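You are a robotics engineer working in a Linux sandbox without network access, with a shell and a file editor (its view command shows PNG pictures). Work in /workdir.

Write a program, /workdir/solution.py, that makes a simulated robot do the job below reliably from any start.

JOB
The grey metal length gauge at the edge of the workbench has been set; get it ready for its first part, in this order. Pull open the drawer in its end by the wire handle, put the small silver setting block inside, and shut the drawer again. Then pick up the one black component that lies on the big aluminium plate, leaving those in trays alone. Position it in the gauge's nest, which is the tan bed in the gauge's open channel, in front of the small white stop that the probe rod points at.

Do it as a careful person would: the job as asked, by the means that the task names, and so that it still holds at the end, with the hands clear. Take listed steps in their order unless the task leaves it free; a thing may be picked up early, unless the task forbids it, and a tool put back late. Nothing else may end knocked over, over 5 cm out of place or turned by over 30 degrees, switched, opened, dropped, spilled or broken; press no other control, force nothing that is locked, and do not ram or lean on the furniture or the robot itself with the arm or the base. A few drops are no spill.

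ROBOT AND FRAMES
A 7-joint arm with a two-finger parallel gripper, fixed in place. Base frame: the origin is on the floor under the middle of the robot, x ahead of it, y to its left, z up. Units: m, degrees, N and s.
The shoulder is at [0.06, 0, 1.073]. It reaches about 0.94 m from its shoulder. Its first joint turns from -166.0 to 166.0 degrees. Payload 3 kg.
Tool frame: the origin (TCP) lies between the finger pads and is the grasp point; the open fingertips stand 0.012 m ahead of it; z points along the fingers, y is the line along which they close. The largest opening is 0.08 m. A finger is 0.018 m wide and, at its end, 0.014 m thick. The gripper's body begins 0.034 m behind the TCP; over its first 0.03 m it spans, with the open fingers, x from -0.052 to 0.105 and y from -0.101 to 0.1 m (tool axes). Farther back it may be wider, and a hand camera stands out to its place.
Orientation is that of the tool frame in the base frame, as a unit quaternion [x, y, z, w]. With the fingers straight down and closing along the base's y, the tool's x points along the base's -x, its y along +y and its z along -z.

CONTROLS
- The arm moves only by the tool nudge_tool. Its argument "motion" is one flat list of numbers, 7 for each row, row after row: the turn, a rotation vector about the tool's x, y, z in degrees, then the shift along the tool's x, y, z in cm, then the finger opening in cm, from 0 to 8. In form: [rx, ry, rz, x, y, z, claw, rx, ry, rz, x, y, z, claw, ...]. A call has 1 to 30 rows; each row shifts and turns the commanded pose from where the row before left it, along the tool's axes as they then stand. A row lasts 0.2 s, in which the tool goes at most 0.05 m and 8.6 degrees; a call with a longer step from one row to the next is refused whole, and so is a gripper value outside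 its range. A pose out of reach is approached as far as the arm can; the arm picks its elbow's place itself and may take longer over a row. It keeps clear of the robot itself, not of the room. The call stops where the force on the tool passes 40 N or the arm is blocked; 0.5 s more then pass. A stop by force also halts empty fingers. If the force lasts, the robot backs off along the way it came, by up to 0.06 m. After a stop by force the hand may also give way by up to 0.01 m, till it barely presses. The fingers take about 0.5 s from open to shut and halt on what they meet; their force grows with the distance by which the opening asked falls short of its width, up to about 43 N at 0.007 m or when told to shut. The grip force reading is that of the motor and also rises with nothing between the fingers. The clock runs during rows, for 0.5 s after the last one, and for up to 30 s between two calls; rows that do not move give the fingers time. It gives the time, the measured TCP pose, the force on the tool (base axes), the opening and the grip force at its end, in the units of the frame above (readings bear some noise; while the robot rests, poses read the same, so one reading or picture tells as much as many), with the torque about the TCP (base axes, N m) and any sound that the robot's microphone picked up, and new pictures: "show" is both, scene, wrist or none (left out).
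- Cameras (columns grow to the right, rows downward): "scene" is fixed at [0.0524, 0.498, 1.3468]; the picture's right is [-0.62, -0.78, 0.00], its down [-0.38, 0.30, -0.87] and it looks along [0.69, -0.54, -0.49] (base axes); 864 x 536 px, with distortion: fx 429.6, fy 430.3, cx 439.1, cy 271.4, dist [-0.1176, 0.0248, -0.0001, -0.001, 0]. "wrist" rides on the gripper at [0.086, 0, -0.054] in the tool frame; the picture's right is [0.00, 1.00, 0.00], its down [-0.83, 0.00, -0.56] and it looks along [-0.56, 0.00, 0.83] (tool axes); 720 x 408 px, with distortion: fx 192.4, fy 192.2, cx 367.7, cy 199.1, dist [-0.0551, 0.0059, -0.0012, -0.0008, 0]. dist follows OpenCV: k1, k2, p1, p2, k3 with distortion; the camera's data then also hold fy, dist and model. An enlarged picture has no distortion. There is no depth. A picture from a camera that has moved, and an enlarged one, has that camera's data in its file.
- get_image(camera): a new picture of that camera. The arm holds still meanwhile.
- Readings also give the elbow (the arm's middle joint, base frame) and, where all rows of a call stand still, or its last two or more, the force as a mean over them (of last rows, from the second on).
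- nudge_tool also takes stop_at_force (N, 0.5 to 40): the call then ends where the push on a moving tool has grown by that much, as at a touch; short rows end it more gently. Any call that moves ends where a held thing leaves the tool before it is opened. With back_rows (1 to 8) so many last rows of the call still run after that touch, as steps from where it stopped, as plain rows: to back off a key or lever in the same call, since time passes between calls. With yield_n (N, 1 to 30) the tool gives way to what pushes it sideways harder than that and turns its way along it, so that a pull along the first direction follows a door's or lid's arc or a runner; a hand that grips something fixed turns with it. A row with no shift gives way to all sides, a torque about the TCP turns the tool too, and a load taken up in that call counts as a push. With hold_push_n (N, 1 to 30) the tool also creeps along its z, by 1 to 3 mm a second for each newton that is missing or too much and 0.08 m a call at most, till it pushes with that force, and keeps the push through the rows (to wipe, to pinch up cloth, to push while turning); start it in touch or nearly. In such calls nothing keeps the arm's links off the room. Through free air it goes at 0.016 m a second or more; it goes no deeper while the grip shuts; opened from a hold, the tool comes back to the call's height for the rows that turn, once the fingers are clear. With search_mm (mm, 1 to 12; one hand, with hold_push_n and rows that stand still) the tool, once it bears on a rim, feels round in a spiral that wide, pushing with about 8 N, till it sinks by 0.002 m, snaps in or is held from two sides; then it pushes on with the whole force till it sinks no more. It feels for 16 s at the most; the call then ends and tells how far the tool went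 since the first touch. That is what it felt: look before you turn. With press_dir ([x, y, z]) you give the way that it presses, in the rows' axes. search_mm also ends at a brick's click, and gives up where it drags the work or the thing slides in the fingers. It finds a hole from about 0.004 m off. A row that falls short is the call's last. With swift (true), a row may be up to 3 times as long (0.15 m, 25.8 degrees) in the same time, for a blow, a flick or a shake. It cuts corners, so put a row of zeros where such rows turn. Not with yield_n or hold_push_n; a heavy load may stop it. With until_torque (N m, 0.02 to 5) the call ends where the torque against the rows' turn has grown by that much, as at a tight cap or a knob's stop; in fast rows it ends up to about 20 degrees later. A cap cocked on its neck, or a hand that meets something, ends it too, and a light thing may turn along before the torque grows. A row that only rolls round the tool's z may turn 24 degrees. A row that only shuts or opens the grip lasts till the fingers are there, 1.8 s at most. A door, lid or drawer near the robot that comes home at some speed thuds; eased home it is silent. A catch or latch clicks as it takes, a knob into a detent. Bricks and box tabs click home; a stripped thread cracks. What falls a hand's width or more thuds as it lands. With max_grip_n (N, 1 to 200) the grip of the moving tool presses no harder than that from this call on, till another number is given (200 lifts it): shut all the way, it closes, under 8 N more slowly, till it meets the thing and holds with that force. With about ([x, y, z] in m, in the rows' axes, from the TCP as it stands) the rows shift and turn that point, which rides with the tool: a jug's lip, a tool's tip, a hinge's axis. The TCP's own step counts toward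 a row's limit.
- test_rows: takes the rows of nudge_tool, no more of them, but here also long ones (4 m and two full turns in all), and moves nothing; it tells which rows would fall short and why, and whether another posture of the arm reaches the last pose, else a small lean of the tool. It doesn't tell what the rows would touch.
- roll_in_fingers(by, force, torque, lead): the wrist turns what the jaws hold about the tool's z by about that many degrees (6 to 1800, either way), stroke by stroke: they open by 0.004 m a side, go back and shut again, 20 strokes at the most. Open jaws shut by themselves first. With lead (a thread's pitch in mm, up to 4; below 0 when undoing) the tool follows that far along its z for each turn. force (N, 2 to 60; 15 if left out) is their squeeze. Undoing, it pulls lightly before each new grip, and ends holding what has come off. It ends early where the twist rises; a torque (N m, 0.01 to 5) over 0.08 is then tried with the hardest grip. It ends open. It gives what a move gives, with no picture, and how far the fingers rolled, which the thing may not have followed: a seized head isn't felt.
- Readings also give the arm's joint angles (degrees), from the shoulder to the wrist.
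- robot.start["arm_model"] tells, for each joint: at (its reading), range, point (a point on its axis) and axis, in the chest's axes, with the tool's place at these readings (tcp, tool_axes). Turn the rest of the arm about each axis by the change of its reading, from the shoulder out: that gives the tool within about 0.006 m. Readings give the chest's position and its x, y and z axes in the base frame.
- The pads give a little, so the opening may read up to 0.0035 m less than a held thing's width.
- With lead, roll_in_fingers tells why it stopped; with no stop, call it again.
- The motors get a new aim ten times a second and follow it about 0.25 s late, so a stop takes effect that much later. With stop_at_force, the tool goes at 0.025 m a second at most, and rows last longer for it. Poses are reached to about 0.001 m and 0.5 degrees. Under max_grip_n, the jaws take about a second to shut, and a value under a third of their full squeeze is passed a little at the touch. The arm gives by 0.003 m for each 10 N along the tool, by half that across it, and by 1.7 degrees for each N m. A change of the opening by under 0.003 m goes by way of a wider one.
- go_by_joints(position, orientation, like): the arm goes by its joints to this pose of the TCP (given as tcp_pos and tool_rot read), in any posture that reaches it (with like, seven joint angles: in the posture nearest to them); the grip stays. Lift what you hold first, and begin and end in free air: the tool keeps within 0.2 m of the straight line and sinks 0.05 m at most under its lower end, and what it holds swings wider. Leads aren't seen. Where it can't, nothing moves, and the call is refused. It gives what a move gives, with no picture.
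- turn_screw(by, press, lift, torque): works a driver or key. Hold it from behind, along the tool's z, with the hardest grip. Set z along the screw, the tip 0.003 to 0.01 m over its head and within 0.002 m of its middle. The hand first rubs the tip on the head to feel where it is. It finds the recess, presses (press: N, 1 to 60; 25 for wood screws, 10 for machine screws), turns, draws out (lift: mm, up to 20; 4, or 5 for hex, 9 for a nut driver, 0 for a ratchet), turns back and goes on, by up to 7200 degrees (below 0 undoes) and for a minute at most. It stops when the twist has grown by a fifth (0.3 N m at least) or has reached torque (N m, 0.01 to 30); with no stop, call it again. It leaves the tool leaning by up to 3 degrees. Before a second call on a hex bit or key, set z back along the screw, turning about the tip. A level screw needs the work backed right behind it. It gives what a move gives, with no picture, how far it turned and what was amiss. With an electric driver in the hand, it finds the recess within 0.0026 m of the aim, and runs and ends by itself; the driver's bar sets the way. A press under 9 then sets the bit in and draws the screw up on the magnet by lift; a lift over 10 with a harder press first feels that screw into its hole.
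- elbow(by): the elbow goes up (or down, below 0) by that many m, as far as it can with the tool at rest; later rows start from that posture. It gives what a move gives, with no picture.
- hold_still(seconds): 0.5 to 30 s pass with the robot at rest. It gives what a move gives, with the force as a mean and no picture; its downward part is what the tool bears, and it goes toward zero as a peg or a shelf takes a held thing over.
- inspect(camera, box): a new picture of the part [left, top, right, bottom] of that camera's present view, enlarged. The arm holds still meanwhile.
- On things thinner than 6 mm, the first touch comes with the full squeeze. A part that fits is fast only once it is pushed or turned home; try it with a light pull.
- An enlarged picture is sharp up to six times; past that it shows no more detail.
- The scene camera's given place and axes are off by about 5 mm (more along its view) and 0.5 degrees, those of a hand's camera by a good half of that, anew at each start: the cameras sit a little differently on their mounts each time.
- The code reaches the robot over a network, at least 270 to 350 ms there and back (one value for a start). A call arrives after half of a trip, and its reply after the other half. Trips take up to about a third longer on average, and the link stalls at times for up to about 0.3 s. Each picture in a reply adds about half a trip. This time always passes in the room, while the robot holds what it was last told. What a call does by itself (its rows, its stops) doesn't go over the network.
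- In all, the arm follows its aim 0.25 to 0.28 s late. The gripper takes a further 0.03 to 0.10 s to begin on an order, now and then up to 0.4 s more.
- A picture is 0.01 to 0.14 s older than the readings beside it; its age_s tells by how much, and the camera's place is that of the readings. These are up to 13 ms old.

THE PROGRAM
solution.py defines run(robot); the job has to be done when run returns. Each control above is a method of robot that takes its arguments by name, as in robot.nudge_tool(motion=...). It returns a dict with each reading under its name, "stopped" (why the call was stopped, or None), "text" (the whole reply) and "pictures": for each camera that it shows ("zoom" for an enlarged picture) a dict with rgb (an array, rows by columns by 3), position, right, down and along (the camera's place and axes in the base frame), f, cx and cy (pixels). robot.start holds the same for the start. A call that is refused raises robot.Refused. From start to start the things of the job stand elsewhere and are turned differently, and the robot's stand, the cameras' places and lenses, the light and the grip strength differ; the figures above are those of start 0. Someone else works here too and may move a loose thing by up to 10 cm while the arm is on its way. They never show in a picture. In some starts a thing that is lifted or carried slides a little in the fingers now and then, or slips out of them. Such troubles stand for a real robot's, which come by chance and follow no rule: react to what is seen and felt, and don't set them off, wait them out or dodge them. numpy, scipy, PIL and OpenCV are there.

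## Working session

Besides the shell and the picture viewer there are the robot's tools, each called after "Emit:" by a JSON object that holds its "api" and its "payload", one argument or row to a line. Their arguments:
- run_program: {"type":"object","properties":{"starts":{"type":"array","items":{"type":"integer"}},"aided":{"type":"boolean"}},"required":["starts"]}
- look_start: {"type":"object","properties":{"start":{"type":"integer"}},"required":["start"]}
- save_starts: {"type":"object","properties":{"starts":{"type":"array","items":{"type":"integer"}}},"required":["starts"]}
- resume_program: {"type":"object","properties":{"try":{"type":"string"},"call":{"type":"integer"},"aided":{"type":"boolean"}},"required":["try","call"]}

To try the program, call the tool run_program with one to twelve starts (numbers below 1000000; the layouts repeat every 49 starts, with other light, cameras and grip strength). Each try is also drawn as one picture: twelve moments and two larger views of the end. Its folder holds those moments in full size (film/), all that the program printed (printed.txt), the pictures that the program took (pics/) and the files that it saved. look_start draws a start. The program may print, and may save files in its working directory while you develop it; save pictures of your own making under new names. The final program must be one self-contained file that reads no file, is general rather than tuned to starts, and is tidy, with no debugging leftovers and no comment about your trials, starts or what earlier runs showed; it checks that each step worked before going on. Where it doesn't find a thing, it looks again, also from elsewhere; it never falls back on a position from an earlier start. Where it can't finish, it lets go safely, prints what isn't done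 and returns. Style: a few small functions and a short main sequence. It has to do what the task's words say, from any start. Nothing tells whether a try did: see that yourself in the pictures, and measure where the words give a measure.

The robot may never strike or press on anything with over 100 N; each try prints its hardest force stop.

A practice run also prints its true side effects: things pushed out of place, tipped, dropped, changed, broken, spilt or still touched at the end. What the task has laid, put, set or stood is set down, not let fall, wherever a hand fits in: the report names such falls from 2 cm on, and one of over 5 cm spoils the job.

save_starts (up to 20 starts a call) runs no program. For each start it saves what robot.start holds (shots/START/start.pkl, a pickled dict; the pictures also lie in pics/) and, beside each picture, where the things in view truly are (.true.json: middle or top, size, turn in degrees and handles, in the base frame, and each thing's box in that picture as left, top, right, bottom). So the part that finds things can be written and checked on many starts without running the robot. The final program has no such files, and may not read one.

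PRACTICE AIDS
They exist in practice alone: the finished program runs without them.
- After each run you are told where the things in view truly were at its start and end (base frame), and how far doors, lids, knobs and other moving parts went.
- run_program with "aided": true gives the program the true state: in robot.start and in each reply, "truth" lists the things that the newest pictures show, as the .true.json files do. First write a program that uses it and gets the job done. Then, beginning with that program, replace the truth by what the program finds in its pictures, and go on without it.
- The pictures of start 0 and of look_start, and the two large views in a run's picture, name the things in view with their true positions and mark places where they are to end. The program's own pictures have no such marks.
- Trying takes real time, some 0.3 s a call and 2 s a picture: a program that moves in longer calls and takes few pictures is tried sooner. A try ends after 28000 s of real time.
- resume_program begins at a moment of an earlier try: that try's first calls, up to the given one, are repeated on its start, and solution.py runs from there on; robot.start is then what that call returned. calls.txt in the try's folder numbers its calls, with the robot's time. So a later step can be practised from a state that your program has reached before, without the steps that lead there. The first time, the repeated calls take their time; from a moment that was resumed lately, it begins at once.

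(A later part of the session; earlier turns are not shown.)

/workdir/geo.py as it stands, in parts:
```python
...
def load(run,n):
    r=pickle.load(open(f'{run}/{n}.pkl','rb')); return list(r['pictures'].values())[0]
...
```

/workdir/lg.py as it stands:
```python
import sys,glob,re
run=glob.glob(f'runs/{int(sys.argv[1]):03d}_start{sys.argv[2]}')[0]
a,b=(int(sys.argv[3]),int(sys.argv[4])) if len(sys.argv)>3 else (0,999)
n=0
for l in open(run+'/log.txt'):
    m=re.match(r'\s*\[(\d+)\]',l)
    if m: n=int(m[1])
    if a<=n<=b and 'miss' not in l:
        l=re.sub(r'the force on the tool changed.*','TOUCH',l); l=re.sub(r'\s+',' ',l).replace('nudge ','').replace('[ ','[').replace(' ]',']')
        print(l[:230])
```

Emit:
{"api": "run_program", "payload": {
  "starts": [1044,1051,1055,1062,1069,1070,1073,1074,1075,1076,1077]
}}

```text
start 1044: the program ran to its end; ended at 202 s after 96 calls; force stops 0; side effects: none; picture: runs/032_start1044/film.png
truly, at the start (base frame, m): gauge drawer middle [0.331, 0.504, 0.79], slid to 0.0 (shut 0.0, open 0.15); setting block middle [0.366, 0.47, 0.837], turned 154.0 degrees; gauge drawer tray top [0.331, 0.49, 0.778], turned 90.0 degrees; finished component middle [0.453, 0.794, 0.868], turned -104.0 degrees; gauge nest top [0.355, 0.7, 0.832], turned 90.0 degrees; reset button middle [0.567, 0.266, 0.837], slid to -0.0 (shut 0.0, open 0.004); gauge button middle [0.567, 0.217, 0.837], slid to -0.0 (shut 0.0, open 0.004); nip button middle [0.567, 0.167, 0.837], slid to -0.0 (shut 0.0, open 0.004); bench power switch middle [0.567, 0.115, 0.84], turned to 90.0 degrees (shut 0.0, open 90.0); finished component middle [0.488, 0.502, 0.824], turned 89.0 degrees; finished component middle [0.531, 0.502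, 0.824], turned 91.0 degrees; finished component middle [0.574, 0.503, 0.841], turned 89.0 degrees; finished component middle [0.445, 0.535, 0.824], turned 90.0 degrees; finished component middle [0.488, 0.535, 0.824], turned 91.0 degrees; raw component middle [0.68, 0.313, 0.787], turned 93.0 degrees; finished component middle [0.445, 0.535, 0.807], turned 90.0 degrees
truly, at the end (base frame, m): gauge drawer middle [0.331, 0.504, 0.79], slid to -0.0 (shut 0.0, open 0.15); finished component middle [0.355, 0.7, 0.835], turned -179.0 degrees; gauge nest top [0.355, 0.7, 0.832], turned 90.0 degrees; steel rod middle [0.335, 0.621, 0.836], turned 90.0 degrees; gauge probe middle [0.355, 0.781, 0.836], slid to -0.0 (shut 0.0, open 0.036); thin air tube middle [0.245, 0.702, 0.821]; long nylon shim middle [0.357, 0.883, 0.902], turned 90.0 degrees; finished component middle [0.489, 0.601, 0.824], turned 90.0 degrees; finished component middle [0.488, 0.634, 0.807], turned 89.0 degrees; finished component middle [0.445, 0.568, 0.807], turned 91.0 degrees; finished component middle [0.445, 0.535, 0.824], turned 90.0 degrees; finished component middle [0.488, 0.568, 0.824], turned 89.0 degrees; finished component middle [0.532, 0.634, 0.824], turned 91.0 degrees; finished component middle [0.445, 0.535, 0.807], turned 90.0 degrees; blister tray middle [0.552, 0.569, 0.839], turned 90.0 degrees; finished component middle [0.488, 0.502, 0.824], turned 89.0 degrees
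truly, parts that move: gauge drawer slides from 0 (shut) to 150 (open) mm: 0 at the start, 0 to 130.1 on the way, -0 at the end; reset button slides from 0 (shut) to 4 (open) mm: -0 at the start, -0 to -0 on the way, -0 at the end; gauge button slides from 0 (shut) to 4 (open) mm: -0 at the start, -0 to -0 on the way, -0 at the end; nip button slides from 0 (shut) to 4 (open) mm: -0 at the start, -0 to -0 on the way, -0 at the end; bench power switch turns from 0 (shut) to 90 (open) degrees: 90 at the start, 90 to 90 on the way, 90 at the end; gauge probe slides from 0 (shut) to 36 (open) mm: -0 at the start, -0 to -0 on the way, -0 at the end; second far bristle tips slides from 0 (shut) to 28 (open) mm: -0 at the start, -0 to -0 on the way, -0 at the end

start 1051: the program ran to its end; ended at 211 s after 96 calls; force stops 0; side effects: none; picture: runs/032_start1051/film.png
truly, at the start (base frame, m): gauge drawer middle [0.554, -0.181, 0.79], slid to 0.0 (shut 0.0, open 0.15); setting block middle [0.511, -0.228, 0.837], turned -95.0 degrees; finished component middle [0.84, -0.454, 0.868], turned 154.0 degrees; gauge nest top [0.75, -0.205, 0.832], turned 0.0 degrees; steel rod middle [0.671, -0.186, 0.836], turned 0.0 degrees
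truly, at the end (base frame, m): gauge drawer middle [0.554, -0.181, 0.79], slid to -0.0 (shut 0.0, open 0.15); finished component middle [0.749, -0.206, 0.835], turned 90.0 degrees; gauge nest top [0.75, -0.205, 0.832], turned 0.0 degrees; steel rod middle [0.671, -0.186, 0.836], turned 0.0 degrees; gauge probe middle [0.831, -0.205, 0.836], slid to -0.0 (shut 0.0, open 0.036); thin air tube middle [0.752, -0.096, 0.821]; finished component middle [0.651, -0.339, 0.824], turned 0.0 degrees; finished component middle [0.684, -0.338, 0.807], turned -1.0 degrees; finished component middle [0.618, -0.296, 0.807], turned 1.0 degrees; finished component middle [0.585, -0.296, 0.824], turned 0.0 degrees; finished component middle [0.618, -0.339, 0.824], turned -1.0 degrees; finished component middle [0.684, -0.382, 0.824], turned 1.0 degrees; finished component middle [0.585, -0.339, 0.824], turned 1.0 degrees; blister tray middle [0.618, -0.402, 0.839], turned 0.0 degrees; finished component middle [0.552, -0.338, 0.824], turned -1.0 degrees; finished component middle [0.585, -0.382, 0.824], turned -2.0 degrees
truly, parts that move: gauge drawer slides from 0 (shut) to 150 (open) mm: 0 at the start, 0 to 130.1 on the way, -0 at the end; reset button slides from 0 (shut) to 4 (open) mm: -0 at the start, -0 to -0 on the way, -0 at the end; gauge button slides from 0 (shut) to 4 (open) mm: -0 at the start, -0 to -0 on the way, -0 at the end; nip button slides from 0 (shut) to 4 (open) mm: -0 at the start, -0 to -0 on the way, -0 at the end; bench power switch turns from 0 (shut) to 90 (open) degrees: 90 at the start, 90 to 90 on the way, 90 at the end; gauge probe slides from 0 (shut) to 36 (open) mm: -0 at the start, -0 to -0 on the way, -0 at the end; second far bristle tips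 slides from 0 (shut) to 28 (open) mm: -0 at the start, -0 to -0 on the way, -0 at the end; first far bristle tips slides from 0 (shut) to 28 (open) mm: -0 at the start, -0 to -0 on the way, -0 at the end

start 1055: the program ran to its end; ended at 181 s after 85 calls; force stops 0; side effects: none; picture: runs/032_start1055/film.png
truly, at the start (base frame, m): gauge drawer middle [0.449, 0.051, 0.79], slid to 0.0 (shut 0.0, open 0.15); setting block middle [0.448, 0.044, 0.837], turned 103.0 degrees; finished component middle [0.822, 0.03, 0.868], turned 79.0 degrees; gauge nest top [0.605, 0.173, 0.832], turned 45.0 degrees; thin air tube middle [0.528, 0.252, 0.821]; steel rod middle [0.535, 0.131, 0.836], turned 45.0 degrees; gauge probe middle [0.662, 0.23, 0.836], slid to -0.0 (shut 0.0, open 0.036)
truly, at the end (base frame, m): gauge drawer middle [0.449, 0.051, 0.79], slid to -0.0 (shut 0.0, open 0.15); finished component middle [0.606, 0.173, 0.835], turned 135.0 degrees; gauge nest top [0.605, 0.173, 0.832], turned 45.0 degrees; steel rod middle [0.535, 0.131, 0.836], turned 45.0 degrees; gauge probe middle [0.662, 0.23, 0.836], slid to -0.0 (shut 0.0, open 0.036); thin air tube middle [0.528, 0.252, 0.821]; long nylon shim middle [0.736, 0.3, 0.902], turned 45.0 degrees; finished component middle [0.629, 0.008, 0.824], turned 45.0 degrees; finished component middle [0.652, 0.032, 0.807], turned 44.0 degrees; finished component middle [0.575, 0.016, 0.807], turned 46.0 degrees; finished component middle [0.552, -0.008, 0.824], turned 45.0 degrees; finished component middle [0.606, -0.015, 0.824], turned 44.0 degrees; finished component middle [0.683, 0.001, 0.824], turned 46.0 degrees; finished component middle [0.552, -0.008, 0.807],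 turned 45.0 degrees; finished component middle [0.582, -0.038, 0.824], turned 46.0 degrees; blister tray middle [0.651, -0.06, 0.839], turned 45.0 degrees
truly, parts that move: gauge drawer slides from 0 (shut) to 150 (open) mm: 0 at the start, 0 to 133.8 on the way, -0 at the end; gauge probe slides from 0 (shut) to 36 (open) mm: -0 at the start, -0 to -0 on the way, -0 at the end; reset button slides from 0 (shut) to 4 (open) mm: -0 at the start, -0 to -0 on the way, -0 at the end; gauge button slides from 0 (shut) to 4 (open) mm: -0 at the start, -0 to -0 on the way, -0 at the end; nip button slides from 0 (shut) to 4 (open) mm: -0 at the start, -0 to -0 on the way, -0 at the end; bench power switch turns from 0 (shut) to 90 (open) degrees: 90 at the start, 90 to 90 on the way, 90 at the end; second far bristle tips slides from 0 (shut) to 28 (open) mm: -0 at the start, -0 to -0 on the way, -0 at the end; far nipper jaw turns from 0 (shut) to 7 (open) degrees: 7 at the start, 7 to 7 on the way, 7 at the end

start 1062: the program ran to its end; ended at 174 s after 85 calls; force stops 0; side effects: none; picture: runs/032_start1062/film.png
truly, at the start (base frame, m): gauge drawer middle [0.454, -0.281, 0.79], slid to 0.0 (shut 0.0, open 0.15); setting block middle [0.501, -0.271, 0.837], turned 120.0 degrees; finished component middle [0.73, -0.534, 0.868], turned 154.0 degrees; gauge nest top [0.65, -0.305, 0.832], turned 0.0 degrees; finished component middle [0.452, -0.438, 0.824], turned -1.0 degrees; finished component middle [0.485, -0.396, 0.824], turned 0.0 degrees; finished component middle [0.485, -0.439, 0.824], turned 1.0 degrees; finished component middle [0.452, -0.481, 0.824], turned 1.0 degrees; finished component middle [0.485, -0.396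, 0.807], turned 0.0 degrees; finished component middle [0.453, -0.524, 0.841], turned -1.0 degrees; reset button middle [0.216, -0.517, 0.837], slid to -0.0 (shut 0.0, open 0.004); finished component middle [0.485, -0.482, 0.824], turned -2.0 degrees; finished component middle [0.518, -0.439, 0.824], turned -1.0 degrees; first far bristle tips middle [0.5, -0.604, 0.928], slid to -0.0 (shut 0.0, open 0.028); finished component middle [0.518, -0.396, 0.807], turned 1.0 degrees; second far bristle tips middle [0.531, -0.598, 0.928], slid to -0.0 (shut 0.0, open 0.028)
truly, at the end (base frame, m): gauge drawer middle [0.454, -0.281, 0.79], slid to -0.0 (shut 0.0, open 0.15); finished component middle [0.651, -0.305, 0.835], turned 90.0 degrees; gauge nest top [0.65, -0.305, 0.832], turned 0.0 degrees; steel rod middle [0.571, -0.286, 0.836], turned 0.0 degrees; gauge probe middle [0.731, -0.305, 0.836], slid to -0.0 (shut 0.0, open 0.036); thin air tube middle [0.652, -0.196, 0.821]; long nylon shim middle [0.833, -0.308, 0.902], turned 0.0 degrees; finished component middle [0.551, -0.439, 0.824], turned 0.0 degrees; finished component middle [0.584, -0.438, 0.807], turned -1.0 degrees; finished component middle [0.518, -0.396, 0.807], turned 1.0 degrees; finished component middle [0.485, -0.396, 0.824], turned 0.0 degrees; finished component middle [0.518, -0.439, 0.824], turned -1.0 degrees; finished component middle [0.584, -0.482, 0.824], turned 1.0 degrees; finished component middle [0.485, -0.396, 0.807], turned 0.0 degrees; finished component middle [0.485, -0.439, 0.824], turned 1.0 degrees; blister tray middle [0.518, -0.502, 0.839], turned 0.0 degrees
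truly, parts that move: gauge drawer slides from 0 (shut) to 150 (open) mm: 0 at the start, 0 to 131.1 on the way, -0 at the end; reset button slides from 0 (shut) to 4 (open) mm: -0 at the start, -0 to -0 on the way, -0 at the end; first far bristle tips slides from 0 (shut) to 28 (open) mm: -0 at the start, -0 to -0 on the way, -0 at the end; second far bristle tips slides from 0 (shut) to 28 (open) mm: -0 at the start, -0 to -0 on the way, -0 at the end; gauge button slides from 0 (shut) to 4 (open) mm: -0 at the start, -0 to -0 on the way, -0 at the end; nip button slides from 0 (shut) to 4 (open) mm: -0 at the start, -0 to -0 on the way, -0 at the end; bench power switch turns from 0 (shut) to 90 (open) degrees: 90 at the start, 90 to 90 on the way, 90 at the end; gauge probe slides from 0 (shut) to 36 (open) mm: -0 at the start, -0 to -0 on the way, -0 at the end

start 1069: the program ran to its end; ended at 169 s after 82 calls; force stops 0; side effects: none; picture: runs/032_start1069/film.png
truly, at the start (base frame, m): gauge drawer middle [0.231, 0.404, 0.79], slid to 0.0 (shut 0.0, open 0.15); setting block middle [0.271, 0.399, 0.837], turned 126.0 degrees; finished component middle [0.536, 0.699, 0.868], turned -32.0 degrees; gauge nest top [0.255, 0.6, 0.832], turned 90.0 degrees; thin air tube middle [0.146, 0.602, 0.821]; steel rod middle [0.235, 0.521, 0.836], turned 90.0 degrees
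truly, at the end (base frame, m): finished component middle [0.254, 0.603, 0.835], turned 2.0 degrees; gauge nest top [0.255, 0.6, 0.832], turned 90.0 degrees; steel rod middle [0.235, 0.521, 0.836], turned 90.0 degrees; gauge probe middle [0.255, 0.681, 0.836], slid to -0.0 (shut 0.0, open 0.036); thin air tube middle [0.146, 0.602, 0.821]; long nylon shim middle [0.258, 0.783, 0.902], turned 90.0 degrees; finished component middle [0.389, 0.501, 0.824], turned 90.0 degrees; finished component middle [0.388, 0.534, 0.807], turned 89.0 degrees; finished component middle [0.346, 0.468, 0.807], turned 91.0 degrees; finished component middle [0.389, 0.468, 0.824], turned 89.0 degrees; finished component middle [0.432, 0.534, 0.824], turned 91.0 degrees; finished component middle [0.389, 0.435, 0.824], turned 91.0 degrees; blister tray middle [0.452, 0.468, 0.839], turned 90.0 degrees; finished component middle [0.388, 0.402, 0.824], turned 89.0 degrees; finished component middle [0.432, 0.435, 0.824], turned 88.0 degrees; blister tray middle [0.453, 0.468, 0.822], turned 90.0 degrees
truly, parts that move: gauge drawer slides from 0 (shut) to 150 (open) mm: 0 at the start, 0 to 130.8 on the way, -0 at the end; reset button slides from 0 (shut) to 4 (open) mm: -0 at the start, -0 to -0 on the way, -0 at the end; gauge button slides from 0 (shut) to 4 (open) mm: -0 at the start, -0 to -0 on the way, -0 at the end; nip button slides from 0 (shut) to 4 (open) mm: -0 at the start, -0 to -0 on the way, -0 at the end; bench power switch turns from 0 (shut) to 90 (open) degrees: 90 at the start, 90 to 90 on the way, 90 at the end; gauge probe slides from 0 (shut) to 36 (open) mm: -0 at the start, -0 to -0 on the way, -0 at the end; second far bristle tips slides from 0 (shut) to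 28 (open) mm: -0 at the start, -0 to -0 on the way, -0 at the end; far nipper jaw turns from 0 (shut) to 7 (open) degrees: 7 at the start, 7 to 7 on the way, 7 at the end

start 1070: the program ran to its end; ended at 202 s after 98 calls; force stops 0; side effects: none; picture: runs/032_start1070/film.png
truly, at the start (base frame, m): gauge drawer middle [0.661, 0.193, 0.79], slid to 0.0 (shut 0.0, open 0.15); setting block middle [0.632, 0.143, 0.837], turned -37.0 degrees; finished component middle [0.932, 0.18, 0.868], turned 98.0 degrees; gauge nest top [0.817, 0.315, 0.832], turned 45.0 degrees; bench power switch middle [0.553, -0.249, 0.84], turned to 90.0 degrees (shut 0.0, open 90.0); nip button middle [0.59, -0.212, 0.837], slid to -0.0 (shut 0.0, open 0.004); gauge button middle [0.625, -0.177, 0.837], slid to -0.0 (shut 0.0, open 0.004); parts scale middle [0.46, -0.389, 0.789], turned 45.0 degrees; reset button middle [0.659, -0.142, 0.837], slid to -0.0 (shut 0.0, open 0.004)
truly, at the end (base frame, m): gauge drawer middle [0.661, 0.193, 0.79], slid to -0.0 (shut 0.0, open 0.15); finished component middle [0.815, 0.314, 0.835], turned 135.0 degrees; gauge nest top [0.817, 0.315, 0.832], turned 45.0 degrees; steel rod middle [0.747, 0.273, 0.836], turned 45.0 degrees; gauge probe middle [0.874, 0.372, 0.836], slid to -0.0 (shut 0.0, open 0.036); thin air tube middle [0.741, 0.393, 0.821]; long nylon shim middle [0.948, 0.442, 0.902], turned 45.0 degrees; finished component middle [0.841, 0.15, 0.824], turned 45.0 degrees; finished component middle [0.864, 0.174, 0.807], turned 44.0 degrees; finished component middle [0.787, 0.157, 0.807], turned 46.0 degrees; finished component middle [0.764, 0.134, 0.824], turned 45.0 degrees; finished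 component middle [0.818, 0.127, 0.824], turned 44.0 degrees; finished component middle [0.895, 0.143, 0.824], turned 46.0 degrees; finished component middle [0.794, 0.103, 0.824], turned 46.0 degrees; blister tray middle [0.863, 0.082, 0.839], turned 45.0 degrees; finished component middle [0.771, 0.08, 0.824], turned 44.0 degrees
truly, parts that move: gauge drawer slides from 0 (shut) to 150 (open) mm: 0 at the start, 0 to 129.2 on the way, -0 at the end; bench power switch turns from 0 (shut) to 90 (open) degrees: 90 at the start, 90 to 90 on the way, 90 at the end; nip button slides from 0 (shut) to 4 (open) mm: -0 at the start, -0 to -0 on the way, -0 at the end; gauge button slides from 0 (shut) to 4 (open) mm: -0 at the start, -0 to -0 on the way, -0 at the end; reset button slides from 0 (shut) to 4 (open) mm: -0 at the start, -0 to -0 on the way, -0 at the end; gauge probe slides from 0 (shut) to 36 (open) mm: -0 at the start, -0 to -0 on the way, -0 at the end; second far bristle tips slides from 0 (shut) to 28 (open) mm: -0 at the start, -0 to -0 on the way, -0 at the end; second far bristle tuft turns from 0 (shut) to 50 (open) degrees: -0 at the start, -0 to -0 on the way, -0 at the end

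start 1073: the program ran to its end; ended at 154 s after 70 calls; force stops 0; side effects: none; picture: runs/032_start1073/film.png
truly, at the start (base frame, m): gauge drawer middle [0.373, 0.237, 0.79], slid to 0.0 (shut 0.0, open 0.15); setting block middle [0.332, 0.269, 0.837], turned 75.0 degrees; finished component middle [0.305, 0.581, 0.868], turned 63.0 degrees; gauge nest top [0.251, 0.392, 0.832], turned 135.0 degrees; nylon shim middle [0.113, 0.479, 0.902], turned 135.0 degrees; nylon shim middle [0.105, 0.485, 0.902], turned 135.0 degrees; long nylon shim middle [0.124, 0.524, 0.902], turned 135.0 degrees; gauge probe middle [0.194, 0.45, 0.836], slid to -0.0 (shut 0.0, open 0.036); thin air tube middle [0.173, 0.316, 0.821]; steel rod middle [0.293, 0.323, 0.836], turned 135.0 degrees; finished component middle [0.392, 0.44, 0.807], turned 134.0 degrees; finished component middle [0.416, 0.417, 0.824], turned 135.0 degrees; finished component middle [0.423, 0.471, 0.824], turned 136.0 degrees; finished component middle [0.409, 0.363, 0.807], turned 136.0 degrees; finished component middle [0.439, 0.394, 0.824], turned 134.0 degrees; finished component middle [0.432, 0.34, 0.824], turned 135.0 degrees
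truly, at the end (base frame, m): gauge drawer middle [0.373, 0.237, 0.79], slid to 0.0 (shut 0.0, open 0.15); finished component middle [0.252, 0.393, 0.835], turned 45.0 degrees; gauge nest top [0.251, 0.392, 0.832], turned 135.0 degrees; steel rod middle [0.293, 0.323, 0.836], turned 135.0 degrees; gauge probe middle [0.194, 0.45, 0.836], slid to -0.0 (shut 0.0, open 0.036); thin air tube middle [0.173, 0.316, 0.821]; long nylon shim middle [0.124, 0.524, 0.902], turned 135.0 degrees; finished component middle [0.416, 0.417, 0.824], turned 135.0 degrees; finished component middle [0.392, 0.44, 0.807], turned 134.0 degrees; finished component middle [0.409, 0.363, 0.807], turned 136.0 degrees; finished component middle [0.432, 0.34, 0.824], turned 135.0 degrees; finished component middle [0.439, 0.394, 0.824], turned 134.0 degrees; finished component middle [0.423, 0.471, 0.824], turned 136.0 degrees; finished component middle [0.432, 0.34, 0.807], turned 135.0 degrees; finished component middle [0.462, 0.37, 0.824], turned 136.0 degrees; blister tray middle [0.484, 0.439, 0.839], turned 135.0 degrees
truly, parts that move: gauge drawer slides from 0 (shut) to 150 (open) mm: 0 at the start, 0 to 131.4 on the way, 0 at the end; gauge probe slides from 0 (shut) to 36 (open) mm: -0 at the start, -0 to -0 on the way, -0 at the end; reset button slides from 0 (shut) to 4 (open) mm: -0 at the start, -0 to -0 on the way, -0 at the end; gauge button slides from 0 (shut) to 4 (open) mm: -0 at the start, -0 to -0 on the way, -0 at the end; nip button slides from 0 (shut) to 4 (open) mm: -0 at the start, -0 to -0 on the way, -0 at the end; bench power switch turns from 0 (shut) to 90 (open) degrees: 90 at the start, 90 to 90 on the way, 90 at the end; second far bristle tips slides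 from 0 (shut) to 28 (open) mm: -0 at the start, -0 to -0 on the way, -0 at the end; second far bristle tuft turns from 0 (shut) to 50 (open) degrees: -0 at the start, -0 to -0 on the way, -0 at the end

start 1074: the program ran to its end; ended at 200 s after 97 calls; force stops 0; side effects: none; picture: runs/032_start1074/film.png
truly, at the start (base frame, m): gauge drawer middle [0.554, -0.181, 0.79], slid to 0.0 (shut 0.0, open 0.15); setting block middle [0.528, -0.113, 0.837], turned -12.0 degrees; finished component middle [0.796, -0.386, 0.868], turned -142.0 degrees; gauge nest top [0.75, -0.205, 0.832], turned 0.0 degrees; reset button middle [0.316, -0.417, 0.837], slid to -0.0 (shut 0.0, open 0.004); gauge button middle [0.267, -0.417, 0.837], slid to -0.0 (shut 0.0, open 0.004); nip button middle [0.217, -0.417, 0.837], slid to -0.0 (shut 0.0, open 0.004); bench power switch middle [0.164, -0.417, 0.84], turned to 90.0 degrees (shut 0.0, open 90.0); finished component middle [0.552, -0.338, 0.824], turned -1.0 degrees; finished component middle [0.552, -0.381, 0.824], turned 1.0 degrees; finished component middle [0.553, -0.424, 0.841], turned -1.0 degrees; finished component middle [0.585, -0.296, 0.824], turned 0.0 degrees; raw component middle [0.363, -0.53, 0.787], turned 3.0 degrees; finished component middle [0.585, -0.339, 0.824], turned 1.0 degrees; finished component middle [0.553, -0.467, 0.841], turned 0.0 degrees; raw component middle [0.415, -0.52, 0.787], turned 0.0 degrees
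truly, at the end (base frame, m): gauge drawer middle [0.554, -0.181, 0.79], slid to -0.0 (shut 0.0, open 0.15); finished component middle [0.75, -0.204, 0.835], turned -90.0 degrees; gauge nest top [0.75, -0.205, 0.832], turned 0.0 degrees; steel rod middle [0.671, -0.186, 0.836], turned 0.0 degrees; gauge probe middle [0.831, -0.205, 0.836], slid to -0.0 (shut 0.0, open 0.036); thin air tube middle [0.752, -0.096, 0.821]; long nylon shim middle [0.933, -0.208, 0.902], turned 0.0 degrees; finished component middle [0.651, -0.339, 0.824], turned 0.0 degrees; finished component middle [0.684, -0.338, 0.807], turned -1.0 degrees; finished component middle [0.618, -0.296, 0.807], turned 1.0 degrees; finished component middle [0.585, -0.296, 0.824], turned 0.0 degrees; finished component middle [0.618, -0.339, 0.824], turned -1.0 degrees; finished component middle [0.684, -0.382, 0.824], turned 1.0 degrees; finished component middle [0.585, -0.339, 0.824], turned 1.0 degrees; blister tray middle [0.618, -0.402, 0.839], turned 0.0 degrees; finished component middle [0.552, -0.338, 0.824], turned -1.0 degrees
truly, parts that move: gauge drawer slides from 0 (shut) to 150 (open) mm: 0 at the start, 0 to 131.2 on the way, -0 at the end; reset button slides from 0 (shut) to 4 (open) mm: -0 at the start, -0 to -0 on the way, -0 at the end; gauge button slides from 0 (shut) to 4 (open) mm: -0 at the start, -0 to -0 on the way, -0 at the end; nip button slides from 0 (shut) to 4 (open) mm: -0 at the start, -0 to -0 on the way, -0 at the end; bench power switch turns from 0 (shut) to 90 (open) degrees: 90 at the start, 90 to 90 on the way, 90 at the end; gauge probe slides from 0 (shut) to 36 (open) mm: -0 at the start, -0 to -0 on the way, -0 at the end; second far bristle tips slides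 from 0 (shut) to 28 (open) mm: -0 at the start, -0 to -0 on the way, -0 at the end; second far bristle tuft turns from 0 (shut) to 50 (open) degrees: -0 at the start, -0 to -0 on the way, -0 at the end

start 1075: the program ran to its end; ended at 151 s after 70 calls; force stops 0; side effects: none; picture: runs/032_start1075/film.png
truly, at the start (base frame, m): gauge drawer middle [0.228, -0.555, 0.79], slid to 0.0 (shut 0.0, open 0.15); setting block middle [0.188, -0.587, 0.837], turned 149.0 degrees; finished component middle [0.275, -0.779, 0.868], turned -52.0 degrees; gauge nest top [0.35, -0.711, 0.832], turned -45.0 degrees; bench power switch middle [-0.214, -0.447, 0.84], turned to 90.0 degrees (shut 0.0, open 90.0); nip button middle [-0.177, -0.484, 0.837], slid to -0.0 (shut 0.0, open 0.004); gauge button middle [-0.141, -0.519, 0.837], slid to -0.0 (shut 0.0, open 0.004); reset button middle [-0.107, -0.553, 0.837], slid to -0.0 (shut 0.0, open 0.004); parts scale middle [-0.353, -0.354, 0.789], turned -45.0 degrees; parts scale tare button middle [-0.375, -0.453, 0.799], slid to -0.0 (shut 0.0, open 0.002); ink pad middle [-0.272, -0.562, 0.788], turned -45.0 degrees; raw component middle [-0.153, -0.667, 0.787], turned -42.0 degrees
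truly, at the end (base frame, m): gauge drawer middle [0.228, -0.555, 0.79], slid to 0.0 (shut 0.0, open 0.15); finished component middle [0.352, -0.711, 0.835], turned 46.0 degrees; gauge nest top [0.35, -0.711, 0.832], turned -45.0 degrees; steel rod middle [0.308, -0.641, 0.836], turned -45.0 degrees; gauge probe middle [0.408, -0.768, 0.836], slid to -0.0 (shut 0.0, open 0.036); nylon shim middle [0.489, -0.797, 0.902], turned -45.0 degrees; thin air tube middle [0.429, -0.634, 0.821]; nylon shim middle [0.496, -0.803, 0.902], turned -45.0 degrees; long nylon shim middle [0.478, -0.842, 0.902], turned -45.0 degrees; finished component middle [0.186, -0.735, 0.824], turned -45.0 degrees; finished component middle [0.209, -0.758, 0.807], turned -46.0 degrees; finished component middle [0.193, -0.681, 0.807], turned -44.0 degrees; finished component middle [0.17, -0.658, 0.824], turned -45.0 degrees; finished component middle [0.162, -0.712, 0.824], turned -46.0 degrees; finished component middle [0.178, -0.789, 0.824], turned -44.0 degrees; finished component middle [0.169, -0.658, 0.807], turned -45.0 degrees
truly, parts that move: gauge drawer slides from 0 (shut) to 150 (open) mm: 0 at the start, 0 to 131.5 on the way, 0 at the end; bench power switch turns from 0 (shut) to 90 (open) degrees: 90 at the start, 90 to 90 on the way, 90 at the end; nip button slides from 0 (shut) to 4 (open) mm: -0 at the start, -0 to -0 on the way, -0 at the end; gauge button slides from 0 (shut) to 4 (open) mm: -0 at the start, -0 to -0 on the way, -0 at the end; reset button slides from 0 (shut) to 4 (open) mm: -0 at the start, -0 to -0 on the way, -0 at the end; parts scale tare button slides from 0 (shut) to 2 (open) mm: -0 at the start, -0 to -0 on the way, -0 at the end; gauge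 probe slides from 0 (shut) to 36 (open) mm: -0 at the start, -0 to -0 on the way, -0 at the end; second far bristle tips slides from 0 (shut) to 28 (open) mm: -0 at the start, -0 to -0 on the way, -0 at the end

start 1076: the program ran to its end; ended at 185 s after 87 calls; force stops 0; side effects: none; picture: runs/032_start1076/film.png
truly, at the start (base frame, m): gauge drawer middle [0.59, 0.263, 0.79], slid to 0.0 (shut 0.0, open 0.15); setting block middle [0.631, 0.274, 0.837], turned -50.0 degrees; finished component middle [0.851, 0.339, 0.868], turned -127.0 degrees; gauge nest top [0.746, 0.385, 0.832], turned 45.0 degrees; gauge button middle [0.554, -0.106, 0.837], slid to -0.0 (shut 0.0, open 0.004); reset button middle [0.589, -0.072, 0.837], slid to -0.0 (shut 0.0, open 0.004); nip button middle [0.519, -0.141, 0.837], slid to -0.0 (shut 0.0, open 0.004); bench power switch middle [0.482, -0.179, 0.84], turned to 90.0 degrees (shut 0.0, open 90.0); finished component middle [0.7, 0.151, 0.824], turned 44.0 degrees; finished component middle [0.693, 0.205, 0.824], turned 45.0 degrees
truly, at the end (base frame, m): gauge drawer middle [0.59, 0.263, 0.79], slid to -0.0 (shut 0.0, open 0.15); finished component middle [0.747, 0.386, 0.835], turned 135.0 degrees; gauge nest top [0.746, 0.385, 0.832], turned 45.0 degrees; steel rod middle [0.676, 0.343, 0.836], turned 45.0 degrees; gauge probe middle [0.803, 0.443, 0.836], slid to -0.0 (shut 0.0, open 0.036); thin air tube middle [0.67, 0.464, 0.821]; long nylon shim middle [0.877, 0.513, 0.902], turned 45.0 degrees; finished component middle [0.771, 0.221, 0.824], turned 45.0 degrees; finished component middle [0.793, 0.244, 0.807], turned 44.0 degrees; finished component middle [0.716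, 0.228, 0.807], turned 46.0 degrees; finished component middle [0.693, 0.205, 0.824], turned 45.0 degrees; finished component middle [0.747, 0.197, 0.824], turned 44.0 degrees; finished component middle [0.824, 0.213, 0.824], turned 46.0 degrees; finished component middle [0.693, 0.204, 0.807], turned 45.0 degrees; finished component middle [0.724, 0.174, 0.824], turned 46.0 degrees; blister tray middle [0.793, 0.153, 0.839], turned 45.0 degrees
truly, parts that move: gauge drawer slides from 0 (shut) to 150 (open) mm: 0 at the start, 0 to 131.6 on the way, -0 at the end; gauge button slides from 0 (shut) to 4 (open) mm: -0 at the start, -0 to -0 on the way, -0 at the end; reset button slides from 0 (shut) to 4 (open) mm: -0 at the start, -0 to -0 on the way, -0 at the end; nip button slides from 0 (shut) to 4 (open) mm: -0 at the start, -0 to -0 on the way, -0 at the end; bench power switch turns from 0 (shut) to 90 (open) degrees: 90 at the start, 90 to 90 on the way, 90 at the end; gauge probe slides from 0 (shut) to 36 (open) mm: -0 at the start, -0 to -0 on the way, -0 at the end; second far bristle tips slides from 0 (shut) to 28 (open) mm: -0 at the start, -0 to -0 on the way, -0 at the end

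start 1077: the program ran to its end; ended at 182 s after 85 calls; force stops 0; side effects: none; picture: runs/032_start1077/film.png
truly, at the start (base frame, m): gauge drawer middle [0.52, 0.263, 0.79], slid to 0.0 (shut 0.0, open 0.15); setting block middle [0.61, 0.306, 0.837], turned 62.0 degrees; finished component middle [0.852, 0.375, 0.868], turned -128.0 degrees; gauge nest top [0.675, 0.385, 0.832], turned 45.0 degrees; bench power switch middle [0.411, -0.179, 0.84], turned to 90.0 degrees (shut 0.0, open 90.0); nip button middle [0.448, -0.141, 0.837], slid to -0.0 (shut 0.0, open 0.004); gauge button middle [0.484, -0.106, 0.837], slid to -0.0 (shut 0.0, open 0.004); reset button middle [0.518, -0.072, 0.837], slid to -0.0 (shut 0.0, open 0.004); ink pad middle [0.527, -0.237, 0.788], turned 45.0 degrees; parts scale tare button middle [0.418, -0.34, 0.799], slid to -0.0 (shut 0.0, open 0.002); parts scale middle [0.318, -0.318, 0.789], turned 45.0 degrees; raw component middle [0.631, -0.118, 0.787], turned 48.0 degrees; raw component middle [0.668, -0.155, 0.787], turned 52.0 degrees; raw component middle [0.661, -0.075, 0.787], turned 45.0 degrees; parts tray middle [0.682, -0.095, 0.786], turned 45.0 degrees; good bin middle [0.552, -0.424, 0.81], turned 47.0 degrees
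truly, at the end (base frame, m): gauge drawer middle [0.52, 0.263, 0.79], slid to -0.0 (shut 0.0, open 0.15); finished component middle [0.676, 0.386, 0.835], turned 135.0 degrees; gauge nest top [0.675, 0.385, 0.832], turned 45.0 degrees; steel rod middle [0.606, 0.343, 0.836], turned 45.0 degrees; gauge probe middle [0.733, 0.443, 0.836], slid to -0.0 (shut 0.0, open 0.036); nylon shim middle [0.762, 0.524, 0.902], turned 45.0 degrees; thin air tube middle [0.599, 0.464, 0.821]; nylon shim middle [0.768, 0.531, 0.902], turned 45.0 degrees; long nylon shim middle [0.806, 0.513, 0.902], turned 45.0 degrees; finished component middle [0.7, 0.221, 0.824], turned 45.0 degrees; finished component middle [0.723, 0.244, 0.807], turned 44.0 degrees; finished component middle [0.646, 0.228, 0.807], turned 46.0 degrees; finished component middle [0.676, 0.197, 0.824], turned 44.0 degrees; finished component middle [0.754, 0.213, 0.824], turned 46.0 degrees; blister tray middle [0.722, 0.153, 0.839], turned 45.0 degrees; blister tray middle [0.722, 0.152, 0.822], turned 45.0 degrees
truly, parts that move: gauge drawer slides from 0 (shut) to 150 (open) mm: 0 at the start, 0 to 128.8 on the way, -0 at the end; bench power switch turns from 0 (shut) to 90 (open) degrees: 90 at the start, 90 to 90 on the way, 90 at the end; nip button slides from 0 (shut) to 4 (open) mm: -0 at the start, -0 to -0 on the way, -0 at the end; gauge button slides from 0 (shut) to 4 (open) mm: -0 at the start, -0 to -0 on the way, -0 at the end; reset button slides from 0 (shut) to 4 (open) mm: -0 at the start, -0 to -0 on the way, -0 at the end; parts scale tare button slides from 0 (shut) to 2 (open) mm: -0 at the start, -0 to -0 on the way, -0 at the end; gauge probe slides from 0 (shut) to 36 (open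) mm: -0 at the start, -0 to -0 on the way, -0 at the end; second far bristle tips slides from 0 (shut) to 28 (open) mm: -0 at the start, -0 to -0 on the way, -0 at the end
```

```bash
cd /workdir; python3 sm.py 32; python3 lg.py 32 1044 26 44 | cut -c1-220; python3 - <<'E'
import pickle,cv2,numpy as np,glob
ims=[]
for r in sorted(glob.glob('runs/032_*')):
    for f in sorted(glob.glob(r+'/p*.pkl')):
        d=pickle.load(open(f,'rb'))
        if d['stack'][-2]=='tray_filled':
            im=cv2.resize(cv2.imdecode(d['png'],1)[...,::-1],(360,204)).copy(); cv2.putText(im,r[-4:],(5,20),0,.6,(0,255,255),2); ims.append(im)
while len(ims)%4: ims.append(ims[0]*0)
cv2.imwrite('v/a.png',np.vstack([np.hstack(ims[i:i+4]) for i in range(0,len(ims),4)]))
E
```

```text
032_start1044 B(-230,-11,64).91 B(-230,-11,64).83 T.66 bed-0.25 C(94,-98,79).82 C(94,-97,79).95 g-26,27,0,0 C(60,-124,79).84 C(60,-124,76).96 g-14,25,0,38 C(-12,-100,0).93 C(-12,-101,0).97 g0,5,0,36 C(-0,0.5,360).87 
032_start1051 B(-240,-23,86).89 B-.30 B(-142,-26,85).88 B(-141,-26,85).92 T.53 bed0.85 C(90,-248,66).80 C(91,-249,64).98 g146,-40,4,40 C(-13,-104,0).94 C(-13,-105,0).97 g0,0,0,36 C(-0,-1.5,360).91 
032_start1055 B(-202,19,59).93 B(-202,20,58).85 T.65 bed0.05 C(52,-255,303).77 C(52,-255,304).00 g-146,0,0,38 C(-12,-101,0).91 C(-12,-101,360).95 g0,0,0,36 C(0,-1.0,0).85 
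032_start1062 B(-150,34,120).91 B(-149,34,120).88 T.50 bed0.05 C(80,-228,66).80 C(80,-229,64).96 g-26,20,0,38 C(-12,-100,0).94 C(-12,-100,360).99 g-0,0,0,36 C(1,-0.2,0).85 
032_start1069 B(-202,-16,36).93 B(-202,-17,37).90 T.51 bed-1.60 C(96,-280,150).71 C(96,-282,148).99 g-32,15,0,36 C(112,-198,142).79 C(112,-199,141).00 g-39,5,0,36 C(2,0.5,182).82 
032_start1070 B(-252,9,98).87 B(-252,9,98).89 T.57 bed0.35 C(-14,-177,323).92 C(-14,-176,323).93 g-37,30,0,36 C(-11,-101,0).92 C(-11,-100,360).98 g0,20,0,36 C(-4,2.0,360).91 C(-2,1.8,360).87 g-22,6,0,0 C(-2,1.0,360).87 
032_start1073 B(-145,30,120).93 B(-144,30,120).87 T.67 bed0.25 C(94,-172,197).81 C(95,-171,199).00 g19,0,0,36 C(0,-1.0,180).91 
032_start1074 B(-222,92,168).95 B(-222,92,168).90 T.52 bed0.60 C(45,-180,128).90 C(47,-181,128).98 g-52,10,0,36 C(106,-161,139).84 C(108,-161,138).97 g-42,25,0,36 C(-11,-100,180).94 C(-11,-100,180).00 g0,0,0,36 C(-0,0.8,180).89 
032_start1075 B(-202,-27,14).93 B(-202,-27,14).88 T.71 bed0.35 C(-5,-102,263).96 C(-5,-102,262).00 g-98,10,0,36 C(1,0.8,360).83 
032_start1076 B(-161,2.8,85).88 B(-160,3.2,85).88 T.45 bed-0.75 C(41,-107,99).92 C(41,-107,98).98 g8,25,0,38 C(-12,-101,0).93 C(-12,-100,360).98 g0,5,0,36 C(1,-0.2,360).87 
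032_start1077 B(-103,-10,17).94 B(-103,-10,18).95 T.48 bed-0.30 C(116,-132,96).79 C(118,-132,96).87 g6,30,0,38 C(-12,-99,0).91 C(-12,-99,0).97 g0,0,0,36 C(1,0.0,360).85 
miss std [0.86 0.83 0.9 ] 99% [2.4 2.6 2.8]
 [26] t56 [-230.2 -10.5 13.3] [-115.7 0.1 0.1] F [0.2 0.6 0.7] w31.6/0 [54 23 3 125 -2 32 84] stopped in row 15: TOUCH 
 [27] t57 [-230.4 -10.6 16.8] [-115.7 0.2 0.1] F [-0.5 -0.4 -0.1] w31.6/0 [54 22 3 125 -2 32 84] 
 [28] t58 [-230.4 -10.7 16.7] [-115.7 0.2 0.1] F [0.1 0.6 0.1] w19.1/23 [54 22 3 125 -2 32 84] 
 [29] t64 [-337.7 26. -11.9] [-0.5 0.2 0.4] F [-0.4 -0.2 -1.1] w19.1/23 [29 15 22 146 -14 20 -26] 
 [30] t70 [-338.9 24.9 -37.2] [-0.2 0.2 0.3] F [-1.1 0.7 0.7] w19.1/23 [31 19 18 145 -19 17 -23] stopped in row 27: TOUCH 
 [31] t71 [-338.9 24.8 -37.2] [-0.2 0.2 0.3] F [0.2 0.4 0.1] w30.1/0 [31 19 18 145 -19 17 -23] 
 [32] t72 [-339.4 25.2 -26.] [-0.2 0.3 0.3] F [-0.1 -0.1 -0.4] w30.1/0 [30 17 20 146 -17 19 -24] 
 [33] t74 [-339. 24.9 17.8] [-0.2 0.3 0.3] F [-0.8 0.6 -0.1] w30.1/0 [26 10 26 147 -9 24 -30] 
 [34] t75 [-339.5 25. 163.] [-0.2 0.2 0.4] F [-0.5 -0.1 -0.2] w30.1/0 [26 -12 27 143 8 48 -43] 
 [35] t77 [-299.4 26.6 165.3] [-0.2 -0.2 -0.4] F [-0.4 -0.5 -1.] w79.5/0 [26 -7 30 137 4 49 -36] 
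 [36] t78 [-299.1 25.4 98.6] [-0.1 -0.1 0.1] F [-0.9 0.1 -0.2] w79.5/0 [26 2 30 140 -2 39 -33] 
 [37] pic 7 tray_filled 
 TRAY 0.66 
 [38] t80 [-298.7 25.3 164.7] [-0.1 0.2 0.] F [-0.4 0. -0.7] w79.5/0 [26 -6 30 137 4 49 -37] 
 [39] t84 [-277.8 24.9 167.] [-64.7 -27. 46.1] F [0.3 -0.6 -1.4] w69.7/0 [17 4 25 132 56 67 -5] 
 [40] t86 [-276.9 27.7 53.4] [-64.8 -26.9 46.1] F [0.8 0.1 0.9] w69.7/0 [19 18 25 132 58 55 -15] 
 [41] t88 [-398.6 24.4 50.5] [-65.5 -26.4 45.8] F [-0.3 0.1 -0.1] w69.7/0 [11 9 20 144 54 61 -24] 
 [42] t89 [-422.3 25.5 23.5] [-64.7 -26.9 45.9] F [-0.2 0.2 0.] w69.7/0 [10 12 18 145 53 60 -28] 
 [43] t90 [-421.5 24.3 6.3] [-65.1 -27. 46.1] F [0. 0. -0.3] w69.7/0 [10 15 18 144 53 58 -30] 
 [44] t96 [-300. 25.1 5.8] [-65.2 -27.1 46.] F [-0.1 -1.1 -1.1] w70.0/0 [18 24 24 133 58 52 -20] 
```

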